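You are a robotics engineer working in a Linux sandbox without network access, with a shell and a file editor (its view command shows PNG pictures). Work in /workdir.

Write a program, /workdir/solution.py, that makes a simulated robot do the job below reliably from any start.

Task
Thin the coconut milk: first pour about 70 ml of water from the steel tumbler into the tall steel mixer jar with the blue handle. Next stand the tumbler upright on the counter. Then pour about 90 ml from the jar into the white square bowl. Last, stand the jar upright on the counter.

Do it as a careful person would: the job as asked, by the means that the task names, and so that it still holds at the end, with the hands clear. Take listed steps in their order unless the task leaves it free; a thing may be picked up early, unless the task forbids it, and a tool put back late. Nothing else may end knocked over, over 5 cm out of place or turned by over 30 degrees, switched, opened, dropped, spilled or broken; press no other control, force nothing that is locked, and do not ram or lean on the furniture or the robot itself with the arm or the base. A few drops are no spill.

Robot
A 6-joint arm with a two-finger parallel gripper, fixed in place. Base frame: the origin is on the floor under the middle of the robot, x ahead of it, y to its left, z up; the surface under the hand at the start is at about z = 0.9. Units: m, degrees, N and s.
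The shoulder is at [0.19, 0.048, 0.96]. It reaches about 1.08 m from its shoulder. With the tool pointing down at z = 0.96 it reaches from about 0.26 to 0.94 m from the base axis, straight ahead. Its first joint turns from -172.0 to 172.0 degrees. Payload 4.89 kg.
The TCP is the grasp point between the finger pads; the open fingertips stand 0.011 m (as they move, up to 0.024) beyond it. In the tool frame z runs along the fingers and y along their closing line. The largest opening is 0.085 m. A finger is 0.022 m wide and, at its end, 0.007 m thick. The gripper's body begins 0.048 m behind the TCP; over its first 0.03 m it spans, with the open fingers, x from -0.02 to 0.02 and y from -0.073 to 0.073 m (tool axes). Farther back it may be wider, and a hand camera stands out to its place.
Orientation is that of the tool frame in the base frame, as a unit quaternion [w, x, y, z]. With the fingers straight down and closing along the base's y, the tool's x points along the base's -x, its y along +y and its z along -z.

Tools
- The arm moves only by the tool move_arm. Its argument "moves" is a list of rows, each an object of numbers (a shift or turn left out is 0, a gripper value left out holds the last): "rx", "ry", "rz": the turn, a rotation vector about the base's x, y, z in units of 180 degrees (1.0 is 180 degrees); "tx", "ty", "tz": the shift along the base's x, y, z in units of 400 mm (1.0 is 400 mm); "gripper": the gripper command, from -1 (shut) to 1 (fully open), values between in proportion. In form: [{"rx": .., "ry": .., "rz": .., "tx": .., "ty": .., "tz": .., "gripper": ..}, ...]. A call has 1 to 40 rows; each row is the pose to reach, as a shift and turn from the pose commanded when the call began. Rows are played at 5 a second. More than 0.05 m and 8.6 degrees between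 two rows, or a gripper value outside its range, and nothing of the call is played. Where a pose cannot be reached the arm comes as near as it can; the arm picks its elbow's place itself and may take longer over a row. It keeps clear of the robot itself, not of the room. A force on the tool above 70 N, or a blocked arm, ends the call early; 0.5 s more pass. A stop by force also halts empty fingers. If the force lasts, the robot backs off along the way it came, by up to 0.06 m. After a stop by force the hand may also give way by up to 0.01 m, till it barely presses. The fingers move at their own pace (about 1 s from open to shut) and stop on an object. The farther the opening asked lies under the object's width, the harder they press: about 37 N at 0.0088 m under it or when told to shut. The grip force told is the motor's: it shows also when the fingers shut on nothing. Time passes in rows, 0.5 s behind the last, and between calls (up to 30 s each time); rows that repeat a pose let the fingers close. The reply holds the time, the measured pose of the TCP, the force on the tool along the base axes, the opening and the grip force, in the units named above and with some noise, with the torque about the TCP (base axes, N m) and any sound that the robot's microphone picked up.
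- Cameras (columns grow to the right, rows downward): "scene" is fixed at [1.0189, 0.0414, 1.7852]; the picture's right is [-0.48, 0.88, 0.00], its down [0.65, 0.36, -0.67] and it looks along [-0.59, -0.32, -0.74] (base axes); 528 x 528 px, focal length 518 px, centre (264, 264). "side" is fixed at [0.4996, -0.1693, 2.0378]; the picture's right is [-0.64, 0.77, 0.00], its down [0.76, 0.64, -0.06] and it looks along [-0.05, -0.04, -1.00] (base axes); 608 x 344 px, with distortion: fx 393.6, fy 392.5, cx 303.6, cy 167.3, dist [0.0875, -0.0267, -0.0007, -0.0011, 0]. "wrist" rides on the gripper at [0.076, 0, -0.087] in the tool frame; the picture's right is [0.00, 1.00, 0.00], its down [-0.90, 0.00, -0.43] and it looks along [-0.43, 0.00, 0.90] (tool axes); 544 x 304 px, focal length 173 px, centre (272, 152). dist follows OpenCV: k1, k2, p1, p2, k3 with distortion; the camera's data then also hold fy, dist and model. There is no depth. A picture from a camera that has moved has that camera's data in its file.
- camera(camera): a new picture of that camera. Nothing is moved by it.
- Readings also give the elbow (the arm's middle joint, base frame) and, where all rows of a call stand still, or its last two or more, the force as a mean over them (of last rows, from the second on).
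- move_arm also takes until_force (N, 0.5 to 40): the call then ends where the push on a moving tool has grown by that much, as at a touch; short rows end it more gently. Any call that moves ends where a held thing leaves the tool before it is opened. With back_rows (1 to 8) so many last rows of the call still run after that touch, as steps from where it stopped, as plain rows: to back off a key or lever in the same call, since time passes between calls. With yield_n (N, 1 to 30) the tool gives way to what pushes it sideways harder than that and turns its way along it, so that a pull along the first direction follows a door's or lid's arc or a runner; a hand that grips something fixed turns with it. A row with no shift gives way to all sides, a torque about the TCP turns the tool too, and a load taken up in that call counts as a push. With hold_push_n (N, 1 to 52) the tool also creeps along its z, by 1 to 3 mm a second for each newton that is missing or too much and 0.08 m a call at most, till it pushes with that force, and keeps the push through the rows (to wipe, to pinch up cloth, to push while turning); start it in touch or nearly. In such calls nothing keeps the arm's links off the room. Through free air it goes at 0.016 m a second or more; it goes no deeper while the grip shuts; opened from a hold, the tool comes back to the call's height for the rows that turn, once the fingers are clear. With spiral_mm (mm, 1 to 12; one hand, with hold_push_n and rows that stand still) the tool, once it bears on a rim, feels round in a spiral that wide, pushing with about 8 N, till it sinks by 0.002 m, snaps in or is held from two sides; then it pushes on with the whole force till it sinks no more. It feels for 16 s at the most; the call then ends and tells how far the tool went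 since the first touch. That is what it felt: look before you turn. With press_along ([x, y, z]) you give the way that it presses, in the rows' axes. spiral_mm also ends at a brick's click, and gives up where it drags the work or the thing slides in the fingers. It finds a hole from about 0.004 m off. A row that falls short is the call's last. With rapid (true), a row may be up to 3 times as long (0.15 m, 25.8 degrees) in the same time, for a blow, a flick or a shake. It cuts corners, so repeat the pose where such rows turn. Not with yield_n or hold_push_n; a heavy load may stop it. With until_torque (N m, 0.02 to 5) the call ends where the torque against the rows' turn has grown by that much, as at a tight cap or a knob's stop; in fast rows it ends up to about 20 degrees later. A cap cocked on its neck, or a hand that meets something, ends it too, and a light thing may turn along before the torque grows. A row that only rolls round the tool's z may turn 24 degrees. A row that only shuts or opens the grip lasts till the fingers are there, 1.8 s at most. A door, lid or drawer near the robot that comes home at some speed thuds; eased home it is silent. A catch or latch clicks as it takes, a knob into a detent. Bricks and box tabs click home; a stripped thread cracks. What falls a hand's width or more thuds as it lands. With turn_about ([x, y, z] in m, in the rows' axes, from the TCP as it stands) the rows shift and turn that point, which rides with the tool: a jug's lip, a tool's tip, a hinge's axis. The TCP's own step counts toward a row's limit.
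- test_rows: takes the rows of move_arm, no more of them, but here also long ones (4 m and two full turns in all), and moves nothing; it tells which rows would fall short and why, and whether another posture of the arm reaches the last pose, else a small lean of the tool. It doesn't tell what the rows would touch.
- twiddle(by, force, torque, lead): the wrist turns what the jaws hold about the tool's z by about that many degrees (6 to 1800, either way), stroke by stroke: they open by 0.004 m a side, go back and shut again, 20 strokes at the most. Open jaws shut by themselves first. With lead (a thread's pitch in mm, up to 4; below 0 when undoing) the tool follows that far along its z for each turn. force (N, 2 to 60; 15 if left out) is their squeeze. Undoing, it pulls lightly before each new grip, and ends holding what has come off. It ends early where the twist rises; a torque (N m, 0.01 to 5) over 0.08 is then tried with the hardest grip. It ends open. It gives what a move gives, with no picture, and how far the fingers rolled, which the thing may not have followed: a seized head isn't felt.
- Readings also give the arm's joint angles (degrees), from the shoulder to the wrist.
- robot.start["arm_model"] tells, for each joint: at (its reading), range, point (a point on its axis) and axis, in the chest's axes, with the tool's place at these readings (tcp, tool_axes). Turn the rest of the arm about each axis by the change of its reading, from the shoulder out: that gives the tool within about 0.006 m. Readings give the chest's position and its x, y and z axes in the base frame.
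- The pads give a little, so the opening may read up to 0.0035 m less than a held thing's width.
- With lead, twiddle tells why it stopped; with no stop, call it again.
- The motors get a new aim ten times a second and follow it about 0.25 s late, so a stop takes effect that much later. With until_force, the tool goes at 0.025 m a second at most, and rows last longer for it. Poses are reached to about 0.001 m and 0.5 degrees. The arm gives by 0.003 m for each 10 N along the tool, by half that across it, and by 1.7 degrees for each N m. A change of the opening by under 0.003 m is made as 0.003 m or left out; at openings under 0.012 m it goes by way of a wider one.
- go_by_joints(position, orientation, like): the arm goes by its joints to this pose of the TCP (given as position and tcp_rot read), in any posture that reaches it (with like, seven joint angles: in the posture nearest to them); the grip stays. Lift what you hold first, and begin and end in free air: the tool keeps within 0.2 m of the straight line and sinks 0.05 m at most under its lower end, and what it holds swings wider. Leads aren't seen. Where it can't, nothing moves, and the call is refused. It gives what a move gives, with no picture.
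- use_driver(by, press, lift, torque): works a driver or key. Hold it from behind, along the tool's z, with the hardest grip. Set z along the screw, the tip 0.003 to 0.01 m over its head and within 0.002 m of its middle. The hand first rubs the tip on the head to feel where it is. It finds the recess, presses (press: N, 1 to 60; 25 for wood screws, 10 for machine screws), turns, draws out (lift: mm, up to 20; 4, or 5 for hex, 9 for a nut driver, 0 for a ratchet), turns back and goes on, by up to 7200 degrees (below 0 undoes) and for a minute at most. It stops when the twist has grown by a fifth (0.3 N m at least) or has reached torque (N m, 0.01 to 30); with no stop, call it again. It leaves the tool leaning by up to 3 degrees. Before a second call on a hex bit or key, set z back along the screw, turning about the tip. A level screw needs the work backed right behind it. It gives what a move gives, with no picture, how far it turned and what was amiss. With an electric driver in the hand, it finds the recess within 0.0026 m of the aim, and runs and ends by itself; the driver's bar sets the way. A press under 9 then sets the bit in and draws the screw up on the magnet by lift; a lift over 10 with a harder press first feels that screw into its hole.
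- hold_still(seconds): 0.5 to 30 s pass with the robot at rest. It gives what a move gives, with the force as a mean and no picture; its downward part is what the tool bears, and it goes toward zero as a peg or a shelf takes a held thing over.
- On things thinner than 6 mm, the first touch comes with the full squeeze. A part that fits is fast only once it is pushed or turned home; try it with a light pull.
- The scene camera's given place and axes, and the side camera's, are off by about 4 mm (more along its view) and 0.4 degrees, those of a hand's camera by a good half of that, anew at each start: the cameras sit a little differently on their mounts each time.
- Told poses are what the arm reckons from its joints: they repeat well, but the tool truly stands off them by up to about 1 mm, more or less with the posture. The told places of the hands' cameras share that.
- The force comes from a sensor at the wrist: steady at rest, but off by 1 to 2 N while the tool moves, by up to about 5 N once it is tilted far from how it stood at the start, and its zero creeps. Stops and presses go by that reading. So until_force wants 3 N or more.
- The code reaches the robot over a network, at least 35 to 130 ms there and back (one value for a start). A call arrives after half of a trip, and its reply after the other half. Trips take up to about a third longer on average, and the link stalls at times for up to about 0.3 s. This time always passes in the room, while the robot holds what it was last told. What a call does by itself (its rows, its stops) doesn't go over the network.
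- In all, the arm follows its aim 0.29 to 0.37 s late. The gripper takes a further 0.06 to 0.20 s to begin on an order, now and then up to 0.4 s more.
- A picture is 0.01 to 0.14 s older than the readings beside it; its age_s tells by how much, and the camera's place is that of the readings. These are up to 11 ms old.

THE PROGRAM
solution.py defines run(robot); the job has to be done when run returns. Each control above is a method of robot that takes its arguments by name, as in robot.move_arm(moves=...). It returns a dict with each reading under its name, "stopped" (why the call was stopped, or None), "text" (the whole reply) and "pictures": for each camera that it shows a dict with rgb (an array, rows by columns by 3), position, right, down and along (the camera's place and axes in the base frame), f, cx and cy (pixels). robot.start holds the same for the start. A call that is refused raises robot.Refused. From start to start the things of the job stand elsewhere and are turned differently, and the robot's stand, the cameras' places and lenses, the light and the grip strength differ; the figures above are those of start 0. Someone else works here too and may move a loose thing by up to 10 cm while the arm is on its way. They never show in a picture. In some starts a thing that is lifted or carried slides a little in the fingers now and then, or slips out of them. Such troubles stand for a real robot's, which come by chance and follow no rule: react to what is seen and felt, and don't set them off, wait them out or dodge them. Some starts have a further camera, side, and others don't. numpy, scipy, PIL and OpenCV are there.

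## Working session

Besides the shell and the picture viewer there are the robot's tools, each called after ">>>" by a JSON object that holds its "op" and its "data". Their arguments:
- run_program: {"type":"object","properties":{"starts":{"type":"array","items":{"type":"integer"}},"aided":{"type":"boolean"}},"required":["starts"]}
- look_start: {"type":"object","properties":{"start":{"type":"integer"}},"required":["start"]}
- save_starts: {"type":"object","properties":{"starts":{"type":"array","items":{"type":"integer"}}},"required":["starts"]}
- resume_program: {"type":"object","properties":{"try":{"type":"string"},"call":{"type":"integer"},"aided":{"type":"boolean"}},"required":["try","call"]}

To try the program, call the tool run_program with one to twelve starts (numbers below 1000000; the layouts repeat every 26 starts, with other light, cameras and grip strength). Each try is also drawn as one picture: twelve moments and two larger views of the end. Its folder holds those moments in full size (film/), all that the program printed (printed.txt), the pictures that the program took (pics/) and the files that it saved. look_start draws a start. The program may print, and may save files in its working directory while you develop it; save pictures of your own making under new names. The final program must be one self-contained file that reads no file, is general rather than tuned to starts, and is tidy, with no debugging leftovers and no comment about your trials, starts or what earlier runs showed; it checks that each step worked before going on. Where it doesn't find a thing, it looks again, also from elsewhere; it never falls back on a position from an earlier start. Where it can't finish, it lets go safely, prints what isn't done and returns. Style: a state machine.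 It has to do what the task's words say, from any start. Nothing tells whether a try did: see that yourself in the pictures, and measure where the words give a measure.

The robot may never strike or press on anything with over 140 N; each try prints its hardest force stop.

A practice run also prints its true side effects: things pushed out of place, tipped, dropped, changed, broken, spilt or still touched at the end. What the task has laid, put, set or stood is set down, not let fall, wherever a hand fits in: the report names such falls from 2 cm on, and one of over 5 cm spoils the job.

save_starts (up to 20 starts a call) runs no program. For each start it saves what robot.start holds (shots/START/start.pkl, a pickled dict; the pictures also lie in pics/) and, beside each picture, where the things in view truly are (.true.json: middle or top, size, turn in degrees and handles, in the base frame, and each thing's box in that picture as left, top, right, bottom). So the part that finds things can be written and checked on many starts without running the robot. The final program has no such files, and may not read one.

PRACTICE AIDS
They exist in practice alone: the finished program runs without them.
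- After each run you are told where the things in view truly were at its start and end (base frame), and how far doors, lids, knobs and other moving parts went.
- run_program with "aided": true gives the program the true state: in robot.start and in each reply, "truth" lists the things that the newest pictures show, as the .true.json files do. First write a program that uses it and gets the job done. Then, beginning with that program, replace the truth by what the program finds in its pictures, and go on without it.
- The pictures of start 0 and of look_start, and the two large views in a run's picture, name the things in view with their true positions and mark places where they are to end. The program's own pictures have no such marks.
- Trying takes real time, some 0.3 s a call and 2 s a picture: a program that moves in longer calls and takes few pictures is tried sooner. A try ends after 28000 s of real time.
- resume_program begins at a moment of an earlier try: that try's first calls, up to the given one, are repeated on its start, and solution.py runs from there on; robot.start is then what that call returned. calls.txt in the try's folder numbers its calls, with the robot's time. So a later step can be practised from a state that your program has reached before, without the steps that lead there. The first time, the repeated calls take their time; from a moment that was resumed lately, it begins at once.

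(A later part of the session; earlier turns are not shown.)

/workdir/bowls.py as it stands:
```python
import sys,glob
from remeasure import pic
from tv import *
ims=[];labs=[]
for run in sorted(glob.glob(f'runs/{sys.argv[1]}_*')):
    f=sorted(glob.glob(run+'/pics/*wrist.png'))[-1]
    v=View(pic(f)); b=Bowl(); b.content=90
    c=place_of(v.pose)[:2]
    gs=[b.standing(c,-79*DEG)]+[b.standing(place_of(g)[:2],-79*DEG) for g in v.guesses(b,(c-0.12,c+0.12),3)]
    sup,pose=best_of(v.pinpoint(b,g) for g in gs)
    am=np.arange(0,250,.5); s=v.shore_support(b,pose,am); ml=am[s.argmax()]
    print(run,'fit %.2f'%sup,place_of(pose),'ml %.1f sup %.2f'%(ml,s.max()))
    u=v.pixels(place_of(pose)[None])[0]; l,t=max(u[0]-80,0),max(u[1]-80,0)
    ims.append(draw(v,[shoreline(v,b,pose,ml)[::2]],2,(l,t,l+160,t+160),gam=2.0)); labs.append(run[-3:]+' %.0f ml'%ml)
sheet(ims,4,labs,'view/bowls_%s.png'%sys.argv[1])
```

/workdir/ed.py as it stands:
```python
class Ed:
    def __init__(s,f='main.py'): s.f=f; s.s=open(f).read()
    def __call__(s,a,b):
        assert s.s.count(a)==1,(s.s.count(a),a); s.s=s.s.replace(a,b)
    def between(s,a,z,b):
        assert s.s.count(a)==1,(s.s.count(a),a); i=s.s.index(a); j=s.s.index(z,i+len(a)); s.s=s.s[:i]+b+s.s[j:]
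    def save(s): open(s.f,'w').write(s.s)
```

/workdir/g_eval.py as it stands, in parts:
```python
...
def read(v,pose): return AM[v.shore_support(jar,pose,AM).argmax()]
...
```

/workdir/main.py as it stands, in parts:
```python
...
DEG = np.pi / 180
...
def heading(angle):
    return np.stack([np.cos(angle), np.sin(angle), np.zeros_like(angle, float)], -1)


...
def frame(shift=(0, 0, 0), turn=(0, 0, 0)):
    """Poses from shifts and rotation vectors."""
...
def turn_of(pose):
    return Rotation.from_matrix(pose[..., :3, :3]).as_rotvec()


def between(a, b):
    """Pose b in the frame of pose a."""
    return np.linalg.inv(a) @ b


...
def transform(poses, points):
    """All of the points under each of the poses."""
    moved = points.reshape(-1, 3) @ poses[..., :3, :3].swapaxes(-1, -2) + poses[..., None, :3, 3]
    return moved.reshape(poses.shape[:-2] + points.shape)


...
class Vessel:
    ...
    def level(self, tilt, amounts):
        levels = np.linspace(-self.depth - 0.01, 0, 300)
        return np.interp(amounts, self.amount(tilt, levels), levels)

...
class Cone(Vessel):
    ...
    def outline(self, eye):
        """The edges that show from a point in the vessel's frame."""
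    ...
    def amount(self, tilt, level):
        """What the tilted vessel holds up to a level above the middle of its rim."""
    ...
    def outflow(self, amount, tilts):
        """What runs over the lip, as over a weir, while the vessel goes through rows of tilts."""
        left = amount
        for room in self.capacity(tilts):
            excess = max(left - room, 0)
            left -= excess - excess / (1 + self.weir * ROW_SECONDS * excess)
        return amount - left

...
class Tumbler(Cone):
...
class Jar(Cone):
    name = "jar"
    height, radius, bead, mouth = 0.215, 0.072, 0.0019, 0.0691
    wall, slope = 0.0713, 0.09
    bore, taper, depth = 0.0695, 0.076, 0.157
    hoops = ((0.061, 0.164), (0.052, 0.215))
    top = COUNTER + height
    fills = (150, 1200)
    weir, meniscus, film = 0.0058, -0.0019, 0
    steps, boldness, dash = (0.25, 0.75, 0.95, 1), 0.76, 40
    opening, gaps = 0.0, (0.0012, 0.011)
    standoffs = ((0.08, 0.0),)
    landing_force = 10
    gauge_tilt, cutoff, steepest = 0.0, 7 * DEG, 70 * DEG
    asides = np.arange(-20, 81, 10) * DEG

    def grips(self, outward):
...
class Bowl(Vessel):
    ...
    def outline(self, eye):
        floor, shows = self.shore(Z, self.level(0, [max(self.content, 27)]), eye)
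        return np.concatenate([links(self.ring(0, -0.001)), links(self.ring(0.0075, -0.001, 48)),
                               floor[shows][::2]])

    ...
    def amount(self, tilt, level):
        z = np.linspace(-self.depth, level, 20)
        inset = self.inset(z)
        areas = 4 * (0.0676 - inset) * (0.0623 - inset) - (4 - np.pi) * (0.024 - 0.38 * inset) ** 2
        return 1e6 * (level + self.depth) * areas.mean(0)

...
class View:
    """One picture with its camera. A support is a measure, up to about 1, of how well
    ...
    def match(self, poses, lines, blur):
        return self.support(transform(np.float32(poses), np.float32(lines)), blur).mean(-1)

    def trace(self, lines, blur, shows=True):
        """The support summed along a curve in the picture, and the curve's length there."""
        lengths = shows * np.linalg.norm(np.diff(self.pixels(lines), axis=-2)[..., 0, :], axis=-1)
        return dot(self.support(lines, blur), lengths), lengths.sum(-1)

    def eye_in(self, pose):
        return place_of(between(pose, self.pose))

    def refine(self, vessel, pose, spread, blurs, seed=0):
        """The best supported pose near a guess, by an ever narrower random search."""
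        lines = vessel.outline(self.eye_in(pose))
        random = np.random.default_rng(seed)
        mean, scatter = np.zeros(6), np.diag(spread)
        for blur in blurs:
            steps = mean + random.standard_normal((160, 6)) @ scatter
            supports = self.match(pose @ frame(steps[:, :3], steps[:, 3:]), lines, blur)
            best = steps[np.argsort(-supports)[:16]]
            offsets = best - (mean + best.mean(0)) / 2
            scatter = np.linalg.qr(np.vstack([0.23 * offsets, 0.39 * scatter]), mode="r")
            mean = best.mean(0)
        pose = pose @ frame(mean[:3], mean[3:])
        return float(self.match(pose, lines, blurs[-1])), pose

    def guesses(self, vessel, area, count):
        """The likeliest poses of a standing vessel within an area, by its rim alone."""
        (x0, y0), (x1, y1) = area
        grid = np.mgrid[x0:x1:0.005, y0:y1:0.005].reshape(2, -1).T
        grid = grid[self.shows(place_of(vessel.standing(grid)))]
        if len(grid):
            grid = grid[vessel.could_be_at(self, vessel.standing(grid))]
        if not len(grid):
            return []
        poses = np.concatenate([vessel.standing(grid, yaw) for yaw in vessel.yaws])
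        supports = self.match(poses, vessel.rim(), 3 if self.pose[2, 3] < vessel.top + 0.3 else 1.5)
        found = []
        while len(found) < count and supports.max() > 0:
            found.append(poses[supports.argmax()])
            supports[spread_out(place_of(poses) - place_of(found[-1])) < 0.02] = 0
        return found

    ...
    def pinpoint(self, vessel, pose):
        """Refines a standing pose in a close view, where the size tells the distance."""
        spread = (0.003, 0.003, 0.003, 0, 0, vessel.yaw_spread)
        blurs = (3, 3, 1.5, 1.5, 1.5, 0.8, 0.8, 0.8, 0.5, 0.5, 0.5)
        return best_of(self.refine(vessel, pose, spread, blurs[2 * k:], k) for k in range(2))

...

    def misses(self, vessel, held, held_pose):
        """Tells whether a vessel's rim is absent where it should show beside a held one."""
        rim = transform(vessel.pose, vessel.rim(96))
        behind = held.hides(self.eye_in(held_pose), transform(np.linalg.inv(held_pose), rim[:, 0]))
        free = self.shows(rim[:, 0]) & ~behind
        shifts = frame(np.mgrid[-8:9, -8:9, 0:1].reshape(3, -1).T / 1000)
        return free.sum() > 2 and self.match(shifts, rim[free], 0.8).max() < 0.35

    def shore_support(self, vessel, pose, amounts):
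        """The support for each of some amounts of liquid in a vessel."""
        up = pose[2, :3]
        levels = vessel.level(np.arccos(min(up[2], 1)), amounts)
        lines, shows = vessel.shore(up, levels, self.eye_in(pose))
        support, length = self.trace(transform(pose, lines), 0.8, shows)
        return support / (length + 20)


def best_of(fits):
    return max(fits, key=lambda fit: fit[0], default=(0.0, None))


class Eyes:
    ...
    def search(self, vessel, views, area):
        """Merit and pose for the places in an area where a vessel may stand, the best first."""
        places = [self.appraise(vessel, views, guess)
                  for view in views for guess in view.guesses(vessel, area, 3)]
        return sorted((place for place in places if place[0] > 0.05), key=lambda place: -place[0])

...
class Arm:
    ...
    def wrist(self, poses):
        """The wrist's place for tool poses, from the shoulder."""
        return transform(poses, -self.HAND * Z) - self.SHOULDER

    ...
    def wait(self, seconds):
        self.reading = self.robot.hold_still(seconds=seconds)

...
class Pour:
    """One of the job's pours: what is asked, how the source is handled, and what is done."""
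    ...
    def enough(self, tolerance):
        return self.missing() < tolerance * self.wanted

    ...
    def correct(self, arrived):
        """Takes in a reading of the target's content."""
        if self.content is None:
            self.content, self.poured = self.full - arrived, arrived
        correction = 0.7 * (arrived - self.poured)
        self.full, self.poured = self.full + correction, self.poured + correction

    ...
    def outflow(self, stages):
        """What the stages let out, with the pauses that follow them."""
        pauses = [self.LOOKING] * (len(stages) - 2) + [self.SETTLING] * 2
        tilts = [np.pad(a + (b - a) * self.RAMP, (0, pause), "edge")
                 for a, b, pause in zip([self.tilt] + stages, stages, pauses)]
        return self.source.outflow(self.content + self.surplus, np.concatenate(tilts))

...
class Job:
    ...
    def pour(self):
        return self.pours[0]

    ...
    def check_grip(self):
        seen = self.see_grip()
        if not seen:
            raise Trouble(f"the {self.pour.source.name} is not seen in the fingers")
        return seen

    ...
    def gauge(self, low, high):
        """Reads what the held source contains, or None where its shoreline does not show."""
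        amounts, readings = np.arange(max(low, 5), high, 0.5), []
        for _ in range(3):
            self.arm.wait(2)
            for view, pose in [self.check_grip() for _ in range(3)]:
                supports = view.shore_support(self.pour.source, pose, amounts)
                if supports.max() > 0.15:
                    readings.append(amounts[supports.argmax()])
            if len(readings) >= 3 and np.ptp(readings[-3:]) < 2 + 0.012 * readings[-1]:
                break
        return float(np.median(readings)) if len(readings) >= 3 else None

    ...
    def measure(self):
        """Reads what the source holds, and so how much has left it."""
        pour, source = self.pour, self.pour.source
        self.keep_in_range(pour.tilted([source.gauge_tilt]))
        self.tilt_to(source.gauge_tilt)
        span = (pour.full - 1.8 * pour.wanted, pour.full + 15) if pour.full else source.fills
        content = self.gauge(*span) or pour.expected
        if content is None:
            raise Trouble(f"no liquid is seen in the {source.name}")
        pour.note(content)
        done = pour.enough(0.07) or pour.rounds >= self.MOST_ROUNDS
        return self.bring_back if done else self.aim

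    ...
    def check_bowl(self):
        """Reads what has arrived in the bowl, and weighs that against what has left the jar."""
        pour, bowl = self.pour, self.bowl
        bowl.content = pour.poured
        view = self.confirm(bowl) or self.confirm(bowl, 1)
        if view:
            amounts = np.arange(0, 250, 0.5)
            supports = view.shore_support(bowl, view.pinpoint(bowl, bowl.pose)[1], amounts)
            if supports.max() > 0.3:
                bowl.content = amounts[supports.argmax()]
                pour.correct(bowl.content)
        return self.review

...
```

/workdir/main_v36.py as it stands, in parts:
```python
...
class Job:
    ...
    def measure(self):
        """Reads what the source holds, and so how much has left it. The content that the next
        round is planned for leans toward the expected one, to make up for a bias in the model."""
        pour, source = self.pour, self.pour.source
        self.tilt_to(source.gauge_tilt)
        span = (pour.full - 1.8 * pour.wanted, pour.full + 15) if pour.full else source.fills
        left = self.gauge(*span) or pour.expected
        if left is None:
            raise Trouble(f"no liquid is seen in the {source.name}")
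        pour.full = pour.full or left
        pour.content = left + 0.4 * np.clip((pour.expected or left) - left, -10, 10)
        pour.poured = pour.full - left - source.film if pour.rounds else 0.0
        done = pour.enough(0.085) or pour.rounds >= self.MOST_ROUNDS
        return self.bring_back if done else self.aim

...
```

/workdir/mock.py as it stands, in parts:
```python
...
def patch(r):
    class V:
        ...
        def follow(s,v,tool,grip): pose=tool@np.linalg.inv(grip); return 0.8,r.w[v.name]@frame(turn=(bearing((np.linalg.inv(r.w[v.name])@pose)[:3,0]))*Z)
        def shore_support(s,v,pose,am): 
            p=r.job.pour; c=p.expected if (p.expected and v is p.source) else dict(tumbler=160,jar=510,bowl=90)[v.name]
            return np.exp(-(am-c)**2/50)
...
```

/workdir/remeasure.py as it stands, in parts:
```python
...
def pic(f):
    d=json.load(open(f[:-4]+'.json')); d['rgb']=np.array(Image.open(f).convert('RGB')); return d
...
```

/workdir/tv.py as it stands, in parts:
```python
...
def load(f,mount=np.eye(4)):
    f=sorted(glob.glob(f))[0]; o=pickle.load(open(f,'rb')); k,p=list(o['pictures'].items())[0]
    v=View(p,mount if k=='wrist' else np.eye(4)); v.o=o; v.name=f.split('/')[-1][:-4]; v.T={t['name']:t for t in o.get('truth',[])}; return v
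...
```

```bash
cd /workdir && cp main.py trial.py && cat > _a.py <<'E'
from ed import Ed
rep=Ed('trial.py')
rep.between('''    def refine(self, vessel, pose, spread, blurs, seed=0):
''','''    def guesses(''','''    def refine(self, vessel, pose, spread, blurs, seed=0):
        """The best supported pose near a guess."""
        lines = vessel.outline(self.eye_in(pose))

        def supports(steps, blur):
            return self.match(pose @ frame(steps[:, :3], steps[:, 3:]), lines, blur)

        step = best_step(supports, spread, blurs, seed)
        pose = pose @ frame(step[:3], step[3:])
        return float(self.match(pose, lines, blurs[-1])), pose

''')
rep('''    def shore_support(self, vessel, pose, amounts):
        """The support for each of some amounts of liquid in a vessel."""
        up = pose[2, :3]
        levels = vessel.level(np.arccos(min(up[2], 1)), amounts)
        lines, shows = vessel.shore(up, levels, self.eye_in(pose))
        support, length = self.trace(transform(pose, lines), 0.8, shows)
        return support / (length + 20)

''','''    def shores(self, vessel, pose, amounts):
        up = pose[2, :3]
        return vessel.shore(up, vessel.level(np.arccos(min(up[2], 1)), amounts), self.eye_in(pose))

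    def read_level(self, vessel, pose, amounts):
        """The support for the likeliest of some amounts of liquid in a vessel, and that amount."""
        lines, shows = self.shores(vessel, pose, amounts)
        support, length = self.trace(transform(pose, lines), 0.8, shows)
        return best_of(zip(support / (length + 20), amounts))

    def align(self, vessel, pose, amount, w=1.0, blurs=(1.5,) * 10, sb=0.8):
        """Refines a held vessel's pose by its shoreline too, which shows where its axis runs."""
        lines = vessel.outline(self.eye_in(pose))
        shore, shows = self.shores(vessel, pose, [amount])

        def supports(steps, blur):
            poses = pose @ frame(steps[:, :3], steps[:, 3:6])
            return (self.match(poses, lines, blur)
                    + w * self.match(poses @ frame(steps[:, 6:] * Z), shore[shows], sb))

        step = best_step(supports, (0.0008, 0.0008, 0.0008, 0.01, 0.01, 0, 0.001), blurs)
        return pose @ frame(step[:3], step[3:6])


def best_step(supports, spread, blurs, seed=0):
    """The best supported step from a guess, by an ever narrower random search."""
    random = np.random.default_rng(seed)
    mean, scatter = np.zeros(len(spread)), np.diag(spread)
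    for blur in blurs:
        steps = mean + random.standard_normal((160, len(spread))) @ scatter
        best = steps[np.argsort(-supports(steps, blur))[:16]]
        offsets = best - (mean + best.mean(0)) / 2
        scatter = np.linalg.qr(np.vstack([0.23 * offsets, 0.39 * scatter]), mode="r")
        mean = best.mean(0)
    return mean

''')
rep.save()
E
python3 _a.py; cat > g_dips.py <<'E'
import sys,glob,pickle,re
from multiprocessing import Pool
from trial import *
cv2.setNumThreads(1)
jar=Jar(); AM=np.arange(360,560,1.)
VAR=dict(a=dict(w=1.0,blurs=(1.5,)*12),b=dict(w=0.6,blurs=(1.5,)*5+(0.8,)*8),c=dict(w=1.0,blurs=(1.1,)*12))
def one(run):
    log=open(run+'/log.txt').read()
    sched=[(float(m[0]),float(m[1]),float(m[2]),[float(x) for x in m[3].split()]) for m in re.findall(r'schedule content (\S+) missing (\S+) from (\S+) brim \S+ \[(.*)\]',log) if float(m[0])>280]
    bowl=re.findall(r'shore bowl (\S+)',log)
    seq=[]; fs=sorted(glob.glob(run+'/p*_wrist.pkl')); O=[pickle.load(open(f,'rb')) for f in fs]
    for f,o,nx in zip(fs,O,O[1:]):
        kind=f.split('_')[-2]
        if kind not in('measure','aim') or o['pour']['source']!='jar': continue
        v=View(o['pictures']['wrist'],o['mount']); pose=o['tool']@np.linalg.inv(nx['pour']['grip']); az=heading(o['pour']['azimuth'])
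        T=lambda p:np.arctan2(p[:3,2]@az,p[2,2])/DEG
        sup,ml=v.read_level(jar,pose,AM); r=dict(kind=kind,rounds=o['pour']['rounds'],base=(T(pose),ml,sup),side=np.sign(o['pour']['grip'][1,0]),force=o['reading']['finger_force'],gap=o['reading']['finger_gap'],slide=between(o['pour']['planned_grip'],nx['pour']['grip']))
        for k,kw in VAR.items():
            p=v.align(jar,pose,ml,**kw); s2,m2=v.read_level(jar,p,AM); r[k]=(T(p),m2,s2)
        seq.append(r)
    return run[5:],sched,seq,bowl
if __name__=='__main__':
    with Pool(2) as p: R=p.map(one,sorted(glob.glob('runs/03[89]_*')+glob.glob('runs/041_*')),1)
    pickle.dump(R,open('g_dips.pkl','wb'))
E
export OMP_NUM_THREADS=1 OPENBLAS_NUM_THREADS=1; time timeout 570 python3 g_dips.py
cat > g_dips2.py <<'E'
import pickle
from trial import *
from scipy.optimize import brentq
R=pickle.load(open('g_dips.pkl','rb')); K=('base','a','b','c'); D=[]
for run,sched,seq,bowl in R:
    for i,(c,miss,frm,st) in enumerate(sched):
        m0=[r for r in seq if r['kind']=='measure' and r['rounds']==i]; m1=[r for r in seq if r['kind']=='measure' and r['rounds']==i+1]
        aim=[r for r in seq if r['kind']=='aim' and r['rounds']==i]
        if not(m0 and m1 and aim): continue
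        C=lambda m,k:np.median([r[k][1] for r in m])
        D.append(dict(run=run,i=i,c=c,frm=frm,st=st,aim=aim[-1],c0={k:C(m0,k) for k in K},c1={k:C(m1,k) for k in K},full={k:C([r for r in seq if r['kind']=='measure' and r['rounds']==0],k) for k in K}))
def flow(d,c,dt=0):
    p=Pour(Jar(),Bowl(),90); p.content=c; p.tilt=(d['frm']+dt)*DEG; return float(p.outflow([(s+dt)*DEG for s in d['st']]))
if __name__=='__main__':
    for k in K:
        e=[np.median([r[k][1] for r in seq if r['kind']=='measure' and r['rounds']==0])-np.median([r[k][1] for r in seq if r['kind']=='measure' and r['rounds']==len(sched)])-float(bowl[-1]) for run,sched,seq,bowl in R if any(r['kind']=='measure' and r['rounds']==len(sched) for r in seq)]
        print(k,'vs bowl n %d mean %.1f sd %.1f max %.1f'%(len(e),np.mean(e),np.std(e),np.abs(e).max()),'offset %.1f'%np.mean([d['c0'][k]-d['c0']['base'] for d in D]))
    T=[d for d in D if len(d['st'])==2]
    got=np.array([np.mean([d['c0'][k]-d['c1'][k] for k in 'abc']) for d in T])
    for kc in K:
        for kt in K:
            e=got-np.array([flow(d,d['c0'][kc],d['aim'][kt][0]-d['aim']['base'][0]) for d in T]); print(kc,kt,len(e),'mean %.1f sd %.1f max %.1f'%(e.mean(),e.std(),(e-e.mean()).max()))
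    for d,g in zip(T,got):
        a=d['aim']; print('%-13s %d model %4.1f got %4.1f err %5.1f'%(d['run'],d['i'],flow(d,d['c']),g,g-flow(d,d['c'])),'c0',[round(d['c0'][k]) for k in K],'dt',['%.2f'%(a[k][0]-a['base'][0]) for k in 'abc'],'brink',[int(a[k][1]-d['c0']['c']) for k in K],a['side'],a['force'],a['gap'],(turn_of(a['slide'])/DEG).round(1))
E
python3 g_dips2.py
```

```text
base vs bowl n 35 mean 1.0 sd 5.2 max 13.0 offset 0.0
a vs bowl n 35 mean -1.6 sd 3.8 max 7.5 offset -5.6
b vs bowl n 35 mean -0.2 sd 4.4 max 12.0 offset -1.6
c vs bowl n 35 mean -1.2 sd 4.0 max 8.0 offset -3.4
base base 38 mean -1.9 sd 6.2 max 10.8
base a 38 mean -5.2 sd 7.8 max 16.9
base b 38 mean -3.7 sd 6.8 max 14.6
base c 38 mean -4.8 sd 7.5 max 15.8
a base 38 mean 0.7 sd 5.8 max 8.7
a a 38 mean -2.5 sd 7.6 max 13.7
a b 38 mean -1.0 sd 6.6 max 11.5
a c 38 mean -2.1 sd 7.3 max 12.6
b base 38 mean -1.2 sd 6.2 max 9.5
b a 38 mean -4.5 sd 8.1 max 15.2
b b 38 mean -3.0 sd 7.1 max 12.9
b c 38 mean -4.1 sd 7.8 max 14.1
c base 38 mean -0.4 sd 5.9 max 8.7
c a 38 mean -3.6 sd 7.7 max 14.4
c b 38 mean -2.2 sd 6.8 max 12.1
c c 38 mean -3.2 sd 7.5 max 13.3
038_start131  1 model 20.4 got 14.3 err  -6.1 c0 [439, 433, 438, 437] dt ['0.04', '0.02', '0.02'] brink [-20, -23, -22, -22] 1.0 22.9 0.0053 [ 0.6 -2.1 -2.5]
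038_start132  1 model 15.0 got 17.0 err   2.0 c0 [437, 431, 436, 433] dt ['0.40', '0.29', '0.36'] brink [-32, -35, -34, -35] 1.0 36.4 0.0053 [ 0.6 -1.4 -0.1]
038_start135  1 model 12.3 got 12.7 err   0.3 c0 [428, 424, 427, 425] dt ['0.33', '0.10', '0.28'] brink [-30, -36, -31, -34] 1.0 21.1 0.0048 [ 0.3 -2.3  0.4]
038_start136  1 model 27.9 got 17.0 err -10.9 c0 [455, 452, 453, 453] dt ['0.03', '0.01', '0.01'] brink [-18, -19, -18, -18] 1.0 29.8 0.0045 [0.3 6.9 0.5]
038_start136  2 model 11.4 got 18.0 err   6.6 c0 [436, 436, 435, 436] dt ['0.25', '0.09', '0.18'] brink [-28, -32, -29, -31] 1.0 29.5 0.0045 [ 0.7  7.7 -0.1]
038_start139  1 model 20.0 got 19.7 err  -0.3 c0 [443, 430, 430, 430] dt ['-0.29', '-0.23', '-0.30'] brink [-7, -7, -6, -8] 1.0 29.9 0.0031 [ 0.8  3.  -0.1]
038_start141  1 model 14.6 got 16.7 err   2.1 c0 [433, 428, 432, 431] dt ['0.35', '0.22', '0.32'] brink [-28, -33, -30, -32] 1.0 30.0 0.0049 [ 0.3 -1.4 -0.8]
038_start142  1 model 11.4 got  9.0 err  -2.4 c0 [442, 437, 440, 438] dt ['0.47', '0.33', '0.41'] brink [-39, -43, -41, -42] 1.0 30.0 0.0036 [0.5 3.6 0.3]
038_start143  1 model 29.9 got 28.7 err  -1.2 c0 [450, 448, 453, 452] dt ['0.46', '0.24', '0.41'] brink [-47, -54, -50, -51] 1.0 23.0 0.0041 [0.4 4.2 0.4]
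038_start144  1 model 13.2 got 10.3 err  -2.9 c0 [436, 425, 433, 428] dt ['0.23', '0.16', '0.21'] brink [-18, -22, -20, -21] 1.0 18.3 0.0026 [ 0.3  2.2 -0.6]
039_start116  1 model 27.9 got 18.0 err  -9.9 c0 [453, 450, 452, 451] dt ['0.01', '0.07', '0.06'] brink [1, 1, 1, 0] 1.0 16.6 0.0036 [ 1.5  6.9 -0.3]
039_start116  2 model 17.6 got  7.0 err -10.6 c0 [436, 430, 436, 433] dt ['0.03', '-0.02', '0.00'] brink [-12, -15, -13, -14] 1.0 16.5 0.0036 [0.3 3.7 0.3]
039_start116  3 model  8.5 got  9.0 err   0.5 c0 [427, 425, 427, 426] dt ['-0.06', '-0.12', '-0.11'] brink [-13, -13, -12, -12] 1.0 16.8 0.0036 [1.4 6.2 0.6]
039_start118  1 model 28.4 got 26.7 err  -1.7 c0 [453, 446, 451, 448] dt ['0.31', '0.05', '0.19'] brink [-28, -41, -28, -42] 1.0 23.9 0.0032 [ 0.4  3.6 -0. ]
039_start133  1 model 18.2 got 16.0 err  -2.2 c0 [443, 441, 442, 442] dt ['0.65', '0.37', '0.63'] brink [-47, -69, -49, -68] 1.0 36.3 0.0029 [0.5 2.2 1.5]
039_start144  1 model 19.4 got 16.5 err  -2.9 c0 [444, 438, 444, 441] dt ['0.89', '0.49', '0.83'] brink [-39, -43, -38, -43] 1.0 19.0 0.0036 [0.7 4.  0.4]
039_start145  1 model 20.9 got 26.3 err   5.4 c0 [441, 433, 435, 435] dt ['0.10', '0.13', '0.11'] brink [-16, -16, -16, -16] 1.0 27.1 0.005 [ 0.3 -2.4  0.1]
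039_start157  1 model 20.8 got 18.0 err  -2.8 c0 [450, 443, 449, 445] dt ['0.35', '0.16', '0.30'] brink [-46, -49, -47, -49] 1.0 33.9 0.0044 [ 0.4 -2.4 -0.4]
039_start162  1 model  9.0 got  8.3 err  -0.7 c0 [433, 427, 433, 431] dt ['0.28', '0.12', '0.19'] brink [-34, -39, -36, -37] 1.0 23.2 0.0043 [ 0.2  5.6 -0. ]
039_start169  1 model 10.8 got 16.0 err   5.2 c0 [426, 428, 428, 429] dt ['0.36', '0.17', '0.31'] brink [-27, -34, -30, -33] 1.0 39.8 0.0036 [0.5 3.2 0.7]
041_start42   1 model 20.4 got 18.7 err  -1.7 c0 [451, 440, 441, 441] dt ['-0.16', '-0.15', '-0.15'] brink [-3, 0, 0, 0] 1.0 25.0 0.0028 [ 0.9 -4.4  0.1]
041_start43   4 model 24.0 got  7.0 err -17.0 c0 [439, 433, 437, 435] dt ['0.34', '0.21', '0.30'] brink [-22, -27, -25, -26] 1.0 16.3 0.0029 [ 1.   4.8 -0.2]
041_start43   5 model 21.9 got  0.7 err -21.3 c0 [431, 425, 431, 428] dt ['0.71', '0.38', '0.61'] brink [-46, -53, -50, -52] 1.0 15.8 0.0032 [ 1.1  5.8 -0.1]
041_start43   6 model 17.1 got 15.7 err  -1.4 c0 [429, 424, 430, 428] dt ['0.15', '0.15', '0.15'] brink [0, -1, -1, -1] 1.0 16.1 0.0035 [1.1 3.8 0.3]
041_start44   1 model 15.9 got 24.3 err   8.5 c0 [434, 435, 436, 436] dt ['-0.26', '-0.20', '-0.20'] brink [-14, -10, -10, -11] 1.0 23.3 0.0049 [ 3.2 -1.8  0.5]
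041_start46   1 model 23.6 got 17.3 err  -6.3 c0 [450, 444, 448, 446] dt ['0.17', '0.05', '0.11'] brink [-32, -35, -33, -34] 1.0 19.3 0.0036 [ 0.3  4.2 -0.7]
041_start46   2 model  9.5 got 10.0 err   0.5 c0 [431, 428, 430, 428] dt ['0.43', '0.22', '0.30'] brink [-36, -43, -39, -40] 1.0 19.8 0.0036 [ 0.9  4.9 -0.6]
041_start47   1 model 14.3 got 15.3 err   1.0 c0 [443, 440, 444, 443] dt ['0.34', '0.12', '0.28'] brink [-33, -39, -35, -38] 1.0 29.6 0.0047 [ 0.4 -1.8  0.2]
041_start48   1 model 32.8 got 27.3 err  -5.5 c0 [462, 455, 459, 457] dt ['-0.27', '-0.08', '-0.19'] brink [-11, -6, -9, -7] 1.0 44.0 0.0051 [ 0.3 -0.9 -0.8]
041_start48   2 model  8.1 got 13.7 err   5.5 c0 [433, 428, 431, 430] dt ['0.47', '0.06', '0.34'] brink [-28, -36, -29, -32] 1.0 41.6 0.0037 [ 0.9 -4.7 -0. ]
041_start49   1 model 15.8 got 11.0 err  -4.8 c0 [440, 436, 440, 438] dt ['0.11', '0.19', '0.16'] brink [-23, -24, -25, -24] 1.0 27.8 0.0044 [ 0.4 -2.  -0.9]
041_start49   2 model 12.5 got 10.7 err  -1.8 c0 [433, 424, 431, 426] dt ['0.15', '0.14', '0.16'] brink [-22, -23, -23, -23] 1.0 27.9 0.0044 [ 0.6 -3.3  0.3]
041_start50   1 model 20.4 got 18.3 err  -2.1 c0 [455, 449, 455, 453] dt ['0.23', '0.13', '0.22'] brink [-35, -38, -36, -38] 1.0 31.8 0.0044 [ 0.8 -2.5 -0.2]
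041_start50   2 model  7.0 got  6.7 err  -0.3 c0 [437, 431, 437, 434] dt ['0.27', '0.27', '0.27'] brink [-28, -32, -33, -32] 1.0 31.8 0.0044 [ 1.  -3.4  0.1]
041_start51   1 model 16.3 got 18.7 err   2.3 c0 [447, 439, 446, 443] dt ['-0.03', '-0.02', '-0.03'] brink [-31, -31, -30, -30] 1.0 22.7 0.0036 [ 1.9 -7.4 -0.2]
041_start70   1 model 14.7 got 23.7 err   8.9 c0 [432, 431, 434, 434] dt ['0.39', '0.47', '0.48'] brink [-28, -31, -31, -32] 1.0 39.1 0.0045 [ 2.3 -0.3 -0.3]
041_start76   1 model 26.2 got 20.3 err  -5.9 c0 [448, 437, 444, 442] dt ['0.01', '-0.03', '-0.02'] brink [-16, -17, -15, -16] 1.0 28.4 0.004 [ 0.3 -3.4 -0.8]
041_start76   2 model  6.6 got 10.3 err   3.7 c0 [423, 418, 422, 422] dt ['0.22', '0.16', '0.20'] brink [-27, -32, -30, -31] 1.0 27.9 0.0028 [ 0.3 -4.5 -2.2]
real	2m43.852s
user	4m26.573s
sys	0m1.802s
```

```bash
cd /workdir && cat > _a.py <<'E'
from g_dips2 import *
from scipy.optimize import least_squares
T=[d for d in D if len(d['st'])==2]; F=[d for d in D if len(d['st'])==5 and not d['run'].endswith('start43')]
G=lambda S:np.array([d['c0']['a']-d['c1']['a'] for d in S])
got=G(T); mod=np.array([flow(d,d['c0']['a']) for d in T]); e=got-mod
first={d['run']:d['c0']['a']-d['c1']['a']-flow(d,d['c0']['a']) for d in D if d['i']==0}
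Xs=dict(mod=mod,invF=[25/d['aim']['force'] for d in T],xrot=[turn_of(d['aim']['slide'])[0]/DEG for d in T],yrot=[turn_of(d['aim']['slide'])[1]/DEG for d in T],gap=[1e3*d['aim']['gap'] for d in T],full=[d['full']['a'] for d in T],first=[np.clip(first[d['run']],-20,20) for d in T])
print('dips mean %.1f sd %.1f'%(e.mean(),e.std()))
for k,x in Xs.items(): print(k,'r %.2f'%np.corrcoef(x,e)[0,1],np.polyfit(x,e,1).round(2))
for ks in (('mod','invF'),('mod','invF','xrot'),('invF','first'),('mod','invF','xrot','first')):
    A=np.c_[np.array([Xs[k] for k in ks]).T,np.ones(len(e))]; c=np.linalg.lstsq(A,e,rcond=None)[0]; print(ks,c.round(2),'sd %.1f'%(e-A@c).std())
ef=G(F)-np.array([flow(d,d['c0']['a']) for d in F]); print('first rounds',np.sort(ef).round(),np.median(ef))
def res(x,S):
    Jar.weir,Jar.meniscus=x[0]/1e3,x[1]/1e3
    return G(S)-np.array([flow(d,d['c0']['a']) for d in S])
S=[d for d in T+F if d['aim']['force']>18]
r=least_squares(res,[5.8,-1.9],args=(S,),loss='soft_l1',f_scale=5,diff_step=0.02); print(r.x)
for x in ([5.8,-1.9],[5.8,-2.2],[5.8,-2.4],r.x,[4.5,-3]):
    a=res(x,[d for d in T if d['aim']['force']>18]); b=res(x,[d for d in F if d['aim']['force']>18]); m=G([d for d in T if d['aim']['force']>18])-a
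    print(x,'dips %.1f sd %.1f (small %.1f) first %.1f sd %.1f'%(a.mean(),a.std(),a[m<np.median(m)].mean(),np.median(b),b.std()))
E
python3 _a.py
```

```text
dips mean 0.3 sd 5.7
mod r -0.47 [-0.43  6.76]
invF r -0.55 [-10.55  11.07]
xrot r 0.18 [ 1.65 -0.93]
yrot r -0.45 [-0.64  0.89]
gap r 0.21 [ 1.6  -6.03]
full r -0.26 [ -0.43 218.53]
first r 0.51 [0.33 1.82]
('mod', 'invF') [-0.38 -9.74 15.97] sd 4.2
('mod', 'invF', 'xrot') [ -0.37 -10.48   2.31  14.83] sd 3.9
('invF', 'first') [-7.71  0.22  9.16] sd 4.5
('mod', 'invF', 'xrot', 'first') [-0.31 -9.36  2.3   0.09 13.25] sd 3.9
first rounds [-18. -18. -15. -14.  -8.  -8.  -6.  -6.  -5.  -4.  -3.  -1.  -1.  -1.
  -0.   0.   1.   1.   2.   2.   2.   3.   4.   4.   5.   5.   5.   5.
   6.   7.   7.   7.   7.   8.  12.] 1.4467232476673075
[ 5.17225091 -2.10862306]
[5.8, -1.9] dips 1.7 sd 4.2 (small 3.2) first 1.5 sd 6.8
[5.8, -2.2] dips -0.6 sd 4.3 (small 1.1) first -3.5 sd 6.8
[5.8, -2.4] dips -2.3 sd 4.4 (small -0.3) first -6.8 sd 6.8
[ 5.17225091 -2.10862306] dips 1.4 sd 4.1 (small 2.7) first -0.1 sd 6.8
[4.5, -3] dips -3.7 sd 4.3 (small -2.0) first -12.2 sd 6.8
```

```bash
cd /workdir && cat > _a.py <<'E'
import glob,pickle,time
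from multiprocessing import Pool
from trial import *
cv2.setNumThreads(1)
t=Tumbler()
def one(run):
    fs=sorted(glob.glob(run+'/p*_wrist.pkl')); O=[pickle.load(open(f,'rb')) for f in fs]; g={}; full=None
    for f,o,nx in zip(fs,O,O[1:]):
        if '_measure_' not in f or o['pour']['source']!='tumbler': continue
        full=o['pour']['full']; AM=np.arange(*((max(full-126,5),full+15) if full else t.fills),.5)
        v=View(o['pictures']['wrist'],o['mount']); pose=o['tool']@np.linalg.inv(nx['pour']['grip'])
        s,ml=v.read_level(t,pose,AM); t0=time.process_time(); p=v.align(t,pose,ml,blurs=(1.5,)*12); s2,m2=v.read_level(t,p,AM)
        g.setdefault(o['pour']['rounds'],[]).append((ml,m2,s,s2,o['reading'].get('mean force',[0,0,np.nan])[2],time.process_time()-t0))
    a,b=np.median(g[0],0),np.median(g[max(g)],0)
    return run[5:],a,b,np.mean([np.ptp(x,axis=0)[:2] for x in g.values()],0)
if __name__=='__main__':
    with Pool(2) as p: R=p.map(one,sorted(glob.glob('runs/03[89]_*')+glob.glob('runs/041_*')),1)
    for n,a,b,sc in R: print('%-13s base %5.1f->%5.1f = %4.1f  joint %5.1f->%5.1f = %4.1f  sup %.2f %.2f weight %.0f cpu %.2f'%(n,a[0],b[0],a[0]-b[0],a[1],b[1],a[1]-b[1],b[2],b[3],(b[4]-a[4])*102,a[5]))
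    d=np.array([a-b for _,a,b,_ in R]); print('diff',(d[:,1]-d[:,0]).mean(),(d[:,1]-d[:,0]).std(),'scatter',np.mean([r[3] for r in R],0))
E
export OMP_NUM_THREADS=1 OPENBLAS_NUM_THREADS=1; time python3 _a.py
```

```text
038_start130  base 164.5-> 93.5 = 71.0  joint 165.0-> 93.5 = 71.5  sup 0.70 0.71 weight 54 cpu 0.18
038_start131  base 188.0->116.5 = 71.5  joint 188.0->116.5 = 71.5  sup 0.70 0.70 weight 93 cpu 0.19
038_start132  base 182.0->108.5 = 73.5  joint 182.0->108.0 = 74.0  sup 0.79 0.79 weight 83 cpu 0.16
038_start134  base 158.5-> 83.0 = 75.5  joint 158.5-> 78.5 = 80.0  sup 0.54 0.59 weight 91 cpu 0.18
038_start135  base 155.0-> 80.0 = 75.0  joint 155.5-> 79.0 = 76.5  sup 0.76 0.77 weight 75 cpu 0.16
038_start136  base 179.0->105.5 = 73.5  joint 178.5->105.0 = 73.5  sup 0.73 0.74 weight 110 cpu 0.18
038_start137  base 149.5-> 71.5 = 78.0  joint 149.5-> 69.5 = 80.0  sup 0.74 0.75 weight 56 cpu 0.17
038_start139  base 191.5->120.5 = 71.0  joint 192.0->120.0 = 72.0  sup 0.76 0.78 weight 119 cpu 0.17
038_start141  base 164.5-> 89.0 = 75.5  joint 164.5-> 88.0 = 76.5  sup 0.74 0.73 weight 104 cpu 0.15
038_start142  base 162.5-> 88.0 = 74.5  joint 162.5-> 86.5 = 76.0  sup 0.76 0.79 weight 135 cpu 0.17
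038_start143  base 172.5-> 97.5 = 75.0  joint 172.5-> 97.5 = 75.0  sup 0.84 0.85 weight 99 cpu 0.17
038_start144  base 204.5->131.0 = 73.5  joint 204.0->131.0 = 73.0  sup 0.95 0.95 weight 88 cpu 0.16
039_start116  base 157.0-> 83.5 = 73.5  joint 157.0-> 81.5 = 75.5  sup 0.55 0.63 weight 47 cpu 0.18
039_start118  base 203.0->133.0 = 70.0  joint 203.5->133.5 = 70.0  sup 0.68 0.69 weight 138 cpu 0.18
039_start133  base 198.5->125.0 = 73.5  joint 198.5->125.0 = 73.5  sup 0.81 0.81 weight 78 cpu 0.17
039_start138  base 159.0-> 85.0 = 74.0  joint 159.5-> 84.0 = 75.5  sup 0.66 0.67 weight 114 cpu 0.18
039_start140  base 155.0-> 78.0 = 77.0  joint 155.5-> 77.0 = 78.5  sup 0.85 0.87 weight 71 cpu 0.18
039_start144  base 204.5->130.5 = 74.0  joint 205.0->130.5 = 74.5  sup 0.72 0.72 weight 133 cpu 0.19
039_start145  base 188.5->116.0 = 72.5  joint 188.5->115.5 = 73.0  sup 0.87 0.90 weight 35 cpu 0.17
039_start156  base 174.5->102.0 = 72.5  joint 175.0->101.0 = 74.0  sup 0.79 0.79 weight 86 cpu 0.18
039_start157  base 150.5-> 73.5 = 77.0  joint 150.5-> 72.5 = 78.0  sup 0.84 0.84 weight 34 cpu 0.17
039_start162  base 190.5->118.5 = 72.0  joint 191.0->118.5 = 72.5  sup 0.68 0.72 weight 134 cpu 0.18
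039_start169  base 179.0->105.5 = 73.5  joint 178.5->105.0 = 73.5  sup 0.85 0.85 weight 42 cpu 0.19
039_start170  base 160.5-> 85.5 = 75.0  joint 161.5-> 83.0 = 78.5  sup 0.60 0.66 weight 99 cpu 0.19
041_start42   base 169.5->101.0 = 68.5  joint 170.0->101.5 = 68.5  sup 0.67 0.68 weight 76 cpu 0.19
041_start43   base 178.5->104.0 = 74.5  joint 179.0->103.5 = 75.5  sup 0.57 0.60 weight 65 cpu 0.16
041_start44   base 207.5->135.5 = 72.0  joint 207.0->135.5 = 71.5  sup 0.81 0.81 weight 125 cpu 0.18
041_start45   base 168.0-> 94.5 = 73.5  joint 168.0-> 94.0 = 74.0  sup 0.78 0.79 weight 81 cpu 0.18
041_start46   base 191.0->120.5 = 70.5  joint 191.5->120.5 = 71.0  sup 0.79 0.79 weight 98 cpu 0.18
041_start47   base 207.5->135.0 = 72.5  joint 207.5->135.5 = 72.0  sup 0.57 0.59 weight 52 cpu 0.18
041_start48   base 203.0->131.0 = 72.0  joint 203.5->130.5 = 73.0  sup 0.80 0.82 weight 102 cpu 0.17
041_start49   base 148.0-> 72.5 = 75.5  joint 148.0-> 71.5 = 76.5  sup 0.67 0.69 weight 121 cpu 0.17
041_start50   base 191.0->120.5 = 70.5  joint 191.0->120.0 = 71.0  sup 0.77 0.83 weight 129 cpu 0.16
041_start51   base 168.0-> 99.0 = 69.0  joint 168.5-> 99.5 = 69.0  sup 0.50 0.55 weight 65 cpu 0.18
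041_start70   base 198.0->128.0 = 70.0  joint 198.0->128.0 = 70.0  sup 0.81 0.81 weight 188 cpu 0.19
041_start76   base 162.0-> 91.5 = 70.5  joint 162.5-> 90.5 = 72.0  sup 0.70 0.72 weight 112 cpu 0.19
diff 0.8194444444444444 1.0351648941230045 scatter [0.12962963 0.33333333]
real	0m44.873s
user	1m11.776s
sys	0m1.475s
```

```bash
cd /workdir && cp trial.py main.py && cat > _a.py <<'E'
from ed import Ed
rep=Ed('main.py')
rep.between('''    def align(self, vessel, pose, amount, w=1.0''','''

def best_step(''','''    def fathom(self, vessel, pose, amounts):
        """What a held vessel contains, or None. The shoreline also shows where the vessel's
        axis runs, so the pose and the level are refined together."""
        support, amount = self.read_level(vessel, pose, amounts)
        if support < 0.15:
            return None
        lines = vessel.outline(self.eye_in(pose))
        shore, shows = self.shores(vessel, pose, [amount])

        def supports(steps, blur):
            poses = pose @ frame(steps[:, :3], steps[:, 3:6])
            return (self.match(poses, lines, blur)
                    + self.match(poses @ frame(steps[:, 6:] * Z), shore[shows], 0.8))

        step = best_step(supports, (0.0008, 0.0008, 0.0008, 0.01, 0.01, 0, 0.001), (1.5,) * 12)
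        return self.read_level(vessel, pose @ frame(step[:3], step[3:6]), amounts)[1]
''')
rep('''        amounts, readings = np.arange(max(low, 5), high, 0.5), []
        for _ in range(3):
            self.arm.wait(2)
            for view, pose in [self.check_grip() for _ in range(3)]:
                supports = view.shore_support(self.pour.source, pose, amounts)
                if supports.max() > 0.15:
                    readings.append(amounts[supports.argmax()])
''','''        source, amounts, readings = self.pour.source, np.arange(max(low, 5), high, 0.5), []
        for _ in range(3):
            self.arm.wait(2)
            looks = [self.check_grip() for _ in range(3)]
            readings += filter(None, (view.fathom(source, pose, amounts) for view, pose in looks))
''')
rep('''            amounts = np.arange(0, 250, 0.5)
            supports = view.shore_support(bowl, view.pinpoint(bowl, bowl.pose)[1], amounts)
            if supports.max() > 0.3:
                bowl.content = amounts[supports.argmax()]
                pour.correct(bowl.content)
''','''            _, pose = view.pinpoint(bowl, bowl.pose)
            support, amount = view.read_level(bowl, pose, np.arange(0, 250, 0.5))
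            if support > 0.3:
                bowl.content = amount
                pour.correct(amount)
''')
rep('0.0058, -0.0019, 0','0.0058, -0.002, 0')
rep('pour.enough(0.07)','pour.enough(0.085)')
rep.save()
rep=Ed('mock.py')
rep.between('''        def shore_support(s,v,pose,am): 
''','''        def misses(''','''        def read_level(s,v,pose,am): 
            p=r.job.pour; return 1,float(p.expected if (p.expected and v is p.source) else dict(tumbler=160,jar=510,bowl=90)[v.name])
        def fathom(s,*a): return s.read_level(*a)[1]
''')
rep.save()
rep=Ed('bowls.py')
rep("am=np.arange(0,250,.5); s=v.shore_support(b,pose,am); ml=am[s.argmax()]","s,ml=v.read_level(b,pose,np.arange(0,250,.5))")
rep.save()
E
python3 _a.py && diff main_v43.py main.py; awk 'length>100' main.py; python3 -m pyflakes main.py 2>&1 | head -3; timeout 300 python3 mock.py $(seq 0 7) | cut -c1-140
cat > _b.py <<'E'
import glob,pickle
from multiprocessing import Pool
from remeasure import pic
from main import *
cv2.setNumThreads(1)
jar=Jar()
def one(f):
    d=pickle.load(open(f,'rb')); o=[]
    for i,g in enumerate(d['groups']):
        am=np.arange(*((o[0]-162,o[0]+15) if i else jar.fills),.5)
        o.append(np.median([View(pic(p)).fathom(jar,pose,am) for p,m,pose in g[:3]]))
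    return f[7:-4],d['bowl'],o
if __name__=='__main__':
    with Pool(2) as p: R=p.map(one,[f for f in sorted(glob.glob('gcache/04[023]*.pkl')) if not f[:-4].endswith(('279','291','305'))],1)
    e=np.array([o[0]-o[-1]-b for n,b,o in R]); print(len(e),e.round(),e.mean(),e.std())
E
export OMP_NUM_THREADS=1 OPENBLAS_NUM_THREADS=1; time python3 _b.py
```

```text
254c254
<     weir, meniscus, film = 0.0058, -0.0019, 0
---
>     weir, meniscus, film = 0.0058, -0.002, 0
421c421
<         """The best supported pose near a guess, by an ever narrower random search."""
---
>         """The best supported pose near a guess."""
423,432c423,428
<         random = np.random.default_rng(seed)
<         mean, scatter = np.zeros(6), np.diag(spread)
<         for blur in blurs:
<             steps = mean + random.standard_normal((160, 6)) @ scatter
<             supports = self.match(pose @ frame(steps[:, :3], steps[:, 3:]), lines, blur)
<             best = steps[np.argsort(-supports)[:16]]
<             offsets = best - (mean + best.mean(0)) / 2
<             scatter = np.linalg.qr(np.vstack([0.23 * offsets, 0.39 * scatter]), mode="r")
<             mean = best.mean(0)
<         pose = pose @ frame(mean[:3], mean[3:])
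---
> 
>         def supports(steps, blur):
>             return self.match(pose @ frame(steps[:, :3], steps[:, 3:]), lines, blur)
> 
>         step = best_step(supports, spread, blurs, seed)
>         pose = pose @ frame(step[:3], step[3:])
499,500c495
<     def shore_support(self, vessel, pose, amounts):
<         """The support for each of some amounts of liquid in a vessel."""
---
>     def shores(self, vessel, pose, amounts):
502,503c497,501
<         levels = vessel.level(np.arccos(min(up[2], 1)), amounts)
<         lines, shows = vessel.shore(up, levels, self.eye_in(pose))
---
>         return vessel.shore(up, vessel.level(np.arccos(min(up[2], 1)), amounts), self.eye_in(pose))
> 
>     def read_level(self, vessel, pose, amounts):
>         """The support for the likeliest of some amounts of liquid in a vessel, and that amount."""
>         lines, shows = self.shores(vessel, pose, amounts)
505c503,533
<         return support / (length + 20)
---
>         return best_of(zip(support / (length + 20), amounts))
> 
>     def fathom(self, vessel, pose, amounts):
>         """What a held vessel contains, or None. The shoreline also shows where the vessel's
>         axis runs, so the pose and the level are refined together."""
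>         support, amount = self.read_level(vessel, pose, amounts)
>         if support < 0.15:
>             return None
>         lines = vessel.outline(self.eye_in(pose))
>         shore, shows = self.shores(vessel, pose, [amount])
> 
>         def supports(steps, blur):
>             poses = pose @ frame(steps[:, :3], steps[:, 3:6])
>             return (self.match(poses, lines, blur)
>                     + self.match(poses @ frame(steps[:, 6:] * Z), shore[shows], 0.8))
> 
>         step = best_step(supports, (0.0008, 0.0008, 0.0008, 0.01, 0.01, 0, 0.001), (1.5,) * 12)
>         return self.read_level(vessel, pose @ frame(step[:3], step[3:6]), amounts)[1]
> 
> 
> def best_step(supports, spread, blurs, seed=0):
>     """The best supported step from a guess, by an ever narrower random search."""
>     random = np.random.default_rng(seed)
>     mean, scatter = np.zeros(len(spread)), np.diag(spread)
>     for blur in blurs:
>         steps = mean + random.standard_normal((160, len(spread))) @ scatter
>         best = steps[np.argsort(-supports(steps, blur))[:16]]
>         offsets = best - (mean + best.mean(0)) / 2
>         scatter = np.linalg.qr(np.vstack([0.23 * offsets, 0.39 * scatter]), mode="r")
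>         mean = best.mean(0)
>     return mean
1009c1037
<         amounts, readings = np.arange(max(low, 5), high, 0.5), []
---
>         source, amounts, readings = self.pour.source, np.arange(max(low, 5), high, 0.5), []
1012,1015c1040,1041
<             for view, pose in [self.check_grip() for _ in range(3)]:
<                 supports = view.shore_support(self.pour.source, pose, amounts)
<                 if supports.max() > 0.15:
<                     readings.append(amounts[supports.argmax()])
---
>             looks = [self.check_grip() for _ in range(3)]
>             readings += filter(None, (view.fathom(source, pose, amounts) for view, pose in looks))
1104c1130
<         done = pour.enough(0.07) or pour.rounds >= self.MOST_ROUNDS
---
>         done = pour.enough(0.085) or pour.rounds >= self.MOST_ROUNDS
1180,1184c1206,1210
<             amounts = np.arange(0, 250, 0.5)
<             supports = view.shore_support(bowl, view.pinpoint(bowl, bowl.pose)[1], amounts)
<             if supports.max() > 0.3:
<                 bowl.content = amounts[supports.argmax()]
<                 pour.correct(bowl.content)
---
>             _, pose = view.pinpoint(bowl, bowl.pose)
>             support, amount = view.read_level(bowl, pose, np.arange(0, 250, 0.5))
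>             if support > 0.3:
>                 bowl.content = amount
>                 pour.correct(amount)
python3.13: No module named pyflakes
0 t 164 calls 56 pics 44 cpu 1.6 ['tumbler az  -10 turn   22 strain 1.93', 'jar az   49 turn   89 strain 0.41'] []
1 t 166 calls 56 pics 44 cpu 1.5 ['tumbler az  -20 turn    5 strain 0.41', 'jar az   60 turn   32 strain 1.10'] []
2 t 170 calls 56 pics 44 cpu 1.5 ['tumbler az   24 turn   18 strain 1.07', 'jar az   49 turn  101 strain 0.41'] []
3 t 161 calls 55 pics 44 cpu 1.6 ['tumbler az  -18 turn    6 strain 0.37', 'jar az   60 turn   90 strain 1.10'] []
4 t 168 calls 56 pics 44 cpu 1.4 ['tumbler az   47 turn   29 strain 0.87', 'jar az   64 turn   71 strain 0.87'] []
5 t 173 calls 56 pics 44 cpu 1.4 ['tumbler az   17 turn   69 strain 4.09', 'jar az   53 turn   78 strain 0.25'] []
6 t 169 calls 56 pics 44 cpu 1.3 ['tumbler az   22 turn    2 strain 0.98', 'jar az   74 turn  156 strain 2.05'] []
7 t 166 calls 56 pics 44 cpu 1.4 ['tumbler az   17 turn   -9 strain 0.91', 'jar az   49 turn  -86 strain 0.41'] []
31 [ -2.   4.  -7.   1.   2.   6.  -6.  -2.  -4.  -1.   2.   5.  -4.   1.  -4.  12.   2.  -2.  -2.   0.   4.  -4.  -3.  16.  -4.  -6.  -4.   1. -12.  -8.   0.] -0.6612903225806451 5.510089128683436
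real	1m27.940s
user	2m19.116s
sys	0m5.553s
```

```bash
cd /workdir && cat > _a.py <<'E'
from ed import Ed
rep=Ed('main.py')
rep.between('''    def fathom(self''','''

def best_step(''','''    def align(self, vessel, pose, amount):
        """Refines pose and level together, since the shoreline also shows where the axis runs."""
        lines = vessel.outline(self.eye_in(pose))
        shore, shows = self.shores(vessel, pose, [amount])

        def supports(steps, blur):
            poses = pose @ frame(steps[:, :3], steps[:, 3:6])
            return (self.match(poses, lines, blur)
                    + self.match(poses @ frame(steps[:, 6:] * Z), shore[shows], 0.8))

        step = best_step(supports, (0.0008, 0.0008, 0.0008, 0.01, 0.01, 0, 0.001), (1.5,) * 12)
        return pose @ frame(step[:3], step[3:6])

    def fathom(self, vessel, pose, amounts):
        """What a held vessel contains, or None where no shoreline shows."""
        for _ in range(2):
            support, amount = self.read_level(vessel, pose, amounts)
            if support < 0.15:
                return None
            pose = self.align(vessel, pose, amount)
        return self.read_level(vessel, pose, amounts)[1]
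''')
rep.save()
E
python3 _a.py; awk 'length>100' main.py; export OMP_NUM_THREADS=1 OPENBLAS_NUM_THREADS=1; time python3 _b.py
python3 - <<'E'
import glob,cv2,numpy as np
fs=sorted(glob.glob('/workdir/runs/043_start291/pics/*wrist.png'))
sel=[f for f in fs if 144<=int(f[-13:-10])<=181]; print([f[-13:-10] for f in sel])
ims=[cv2.putText(cv2.imread(f),f[-13:-10],(5,20),0,0.7,(0,255,255),2) for f in sel[-12:]]
while len(ims)%3: ims.append(0*ims[0])
cv2.imwrite('/workdir/view/slip291.png',np.vstack([np.hstack(ims[i:i+3]) for i in range(0,len(ims),3)]))
E
```

```text
31 [-2.  2. -6.  2.  2.  5. -6. -0. -4. -2.  0.  5. -4.  0. -6. 12.  2.  2. -2.  2.  2. -4. -6. -0. -4. -4. -6.  0.  6. -8.  0.] -0.7741935483870968 4.340058550365828
['144', '149', '152', '156', '160', '162', '168', '171', '174', '178', '180']
real	2m4.409s
user	3m23.178s
sys	0m5.816s
```

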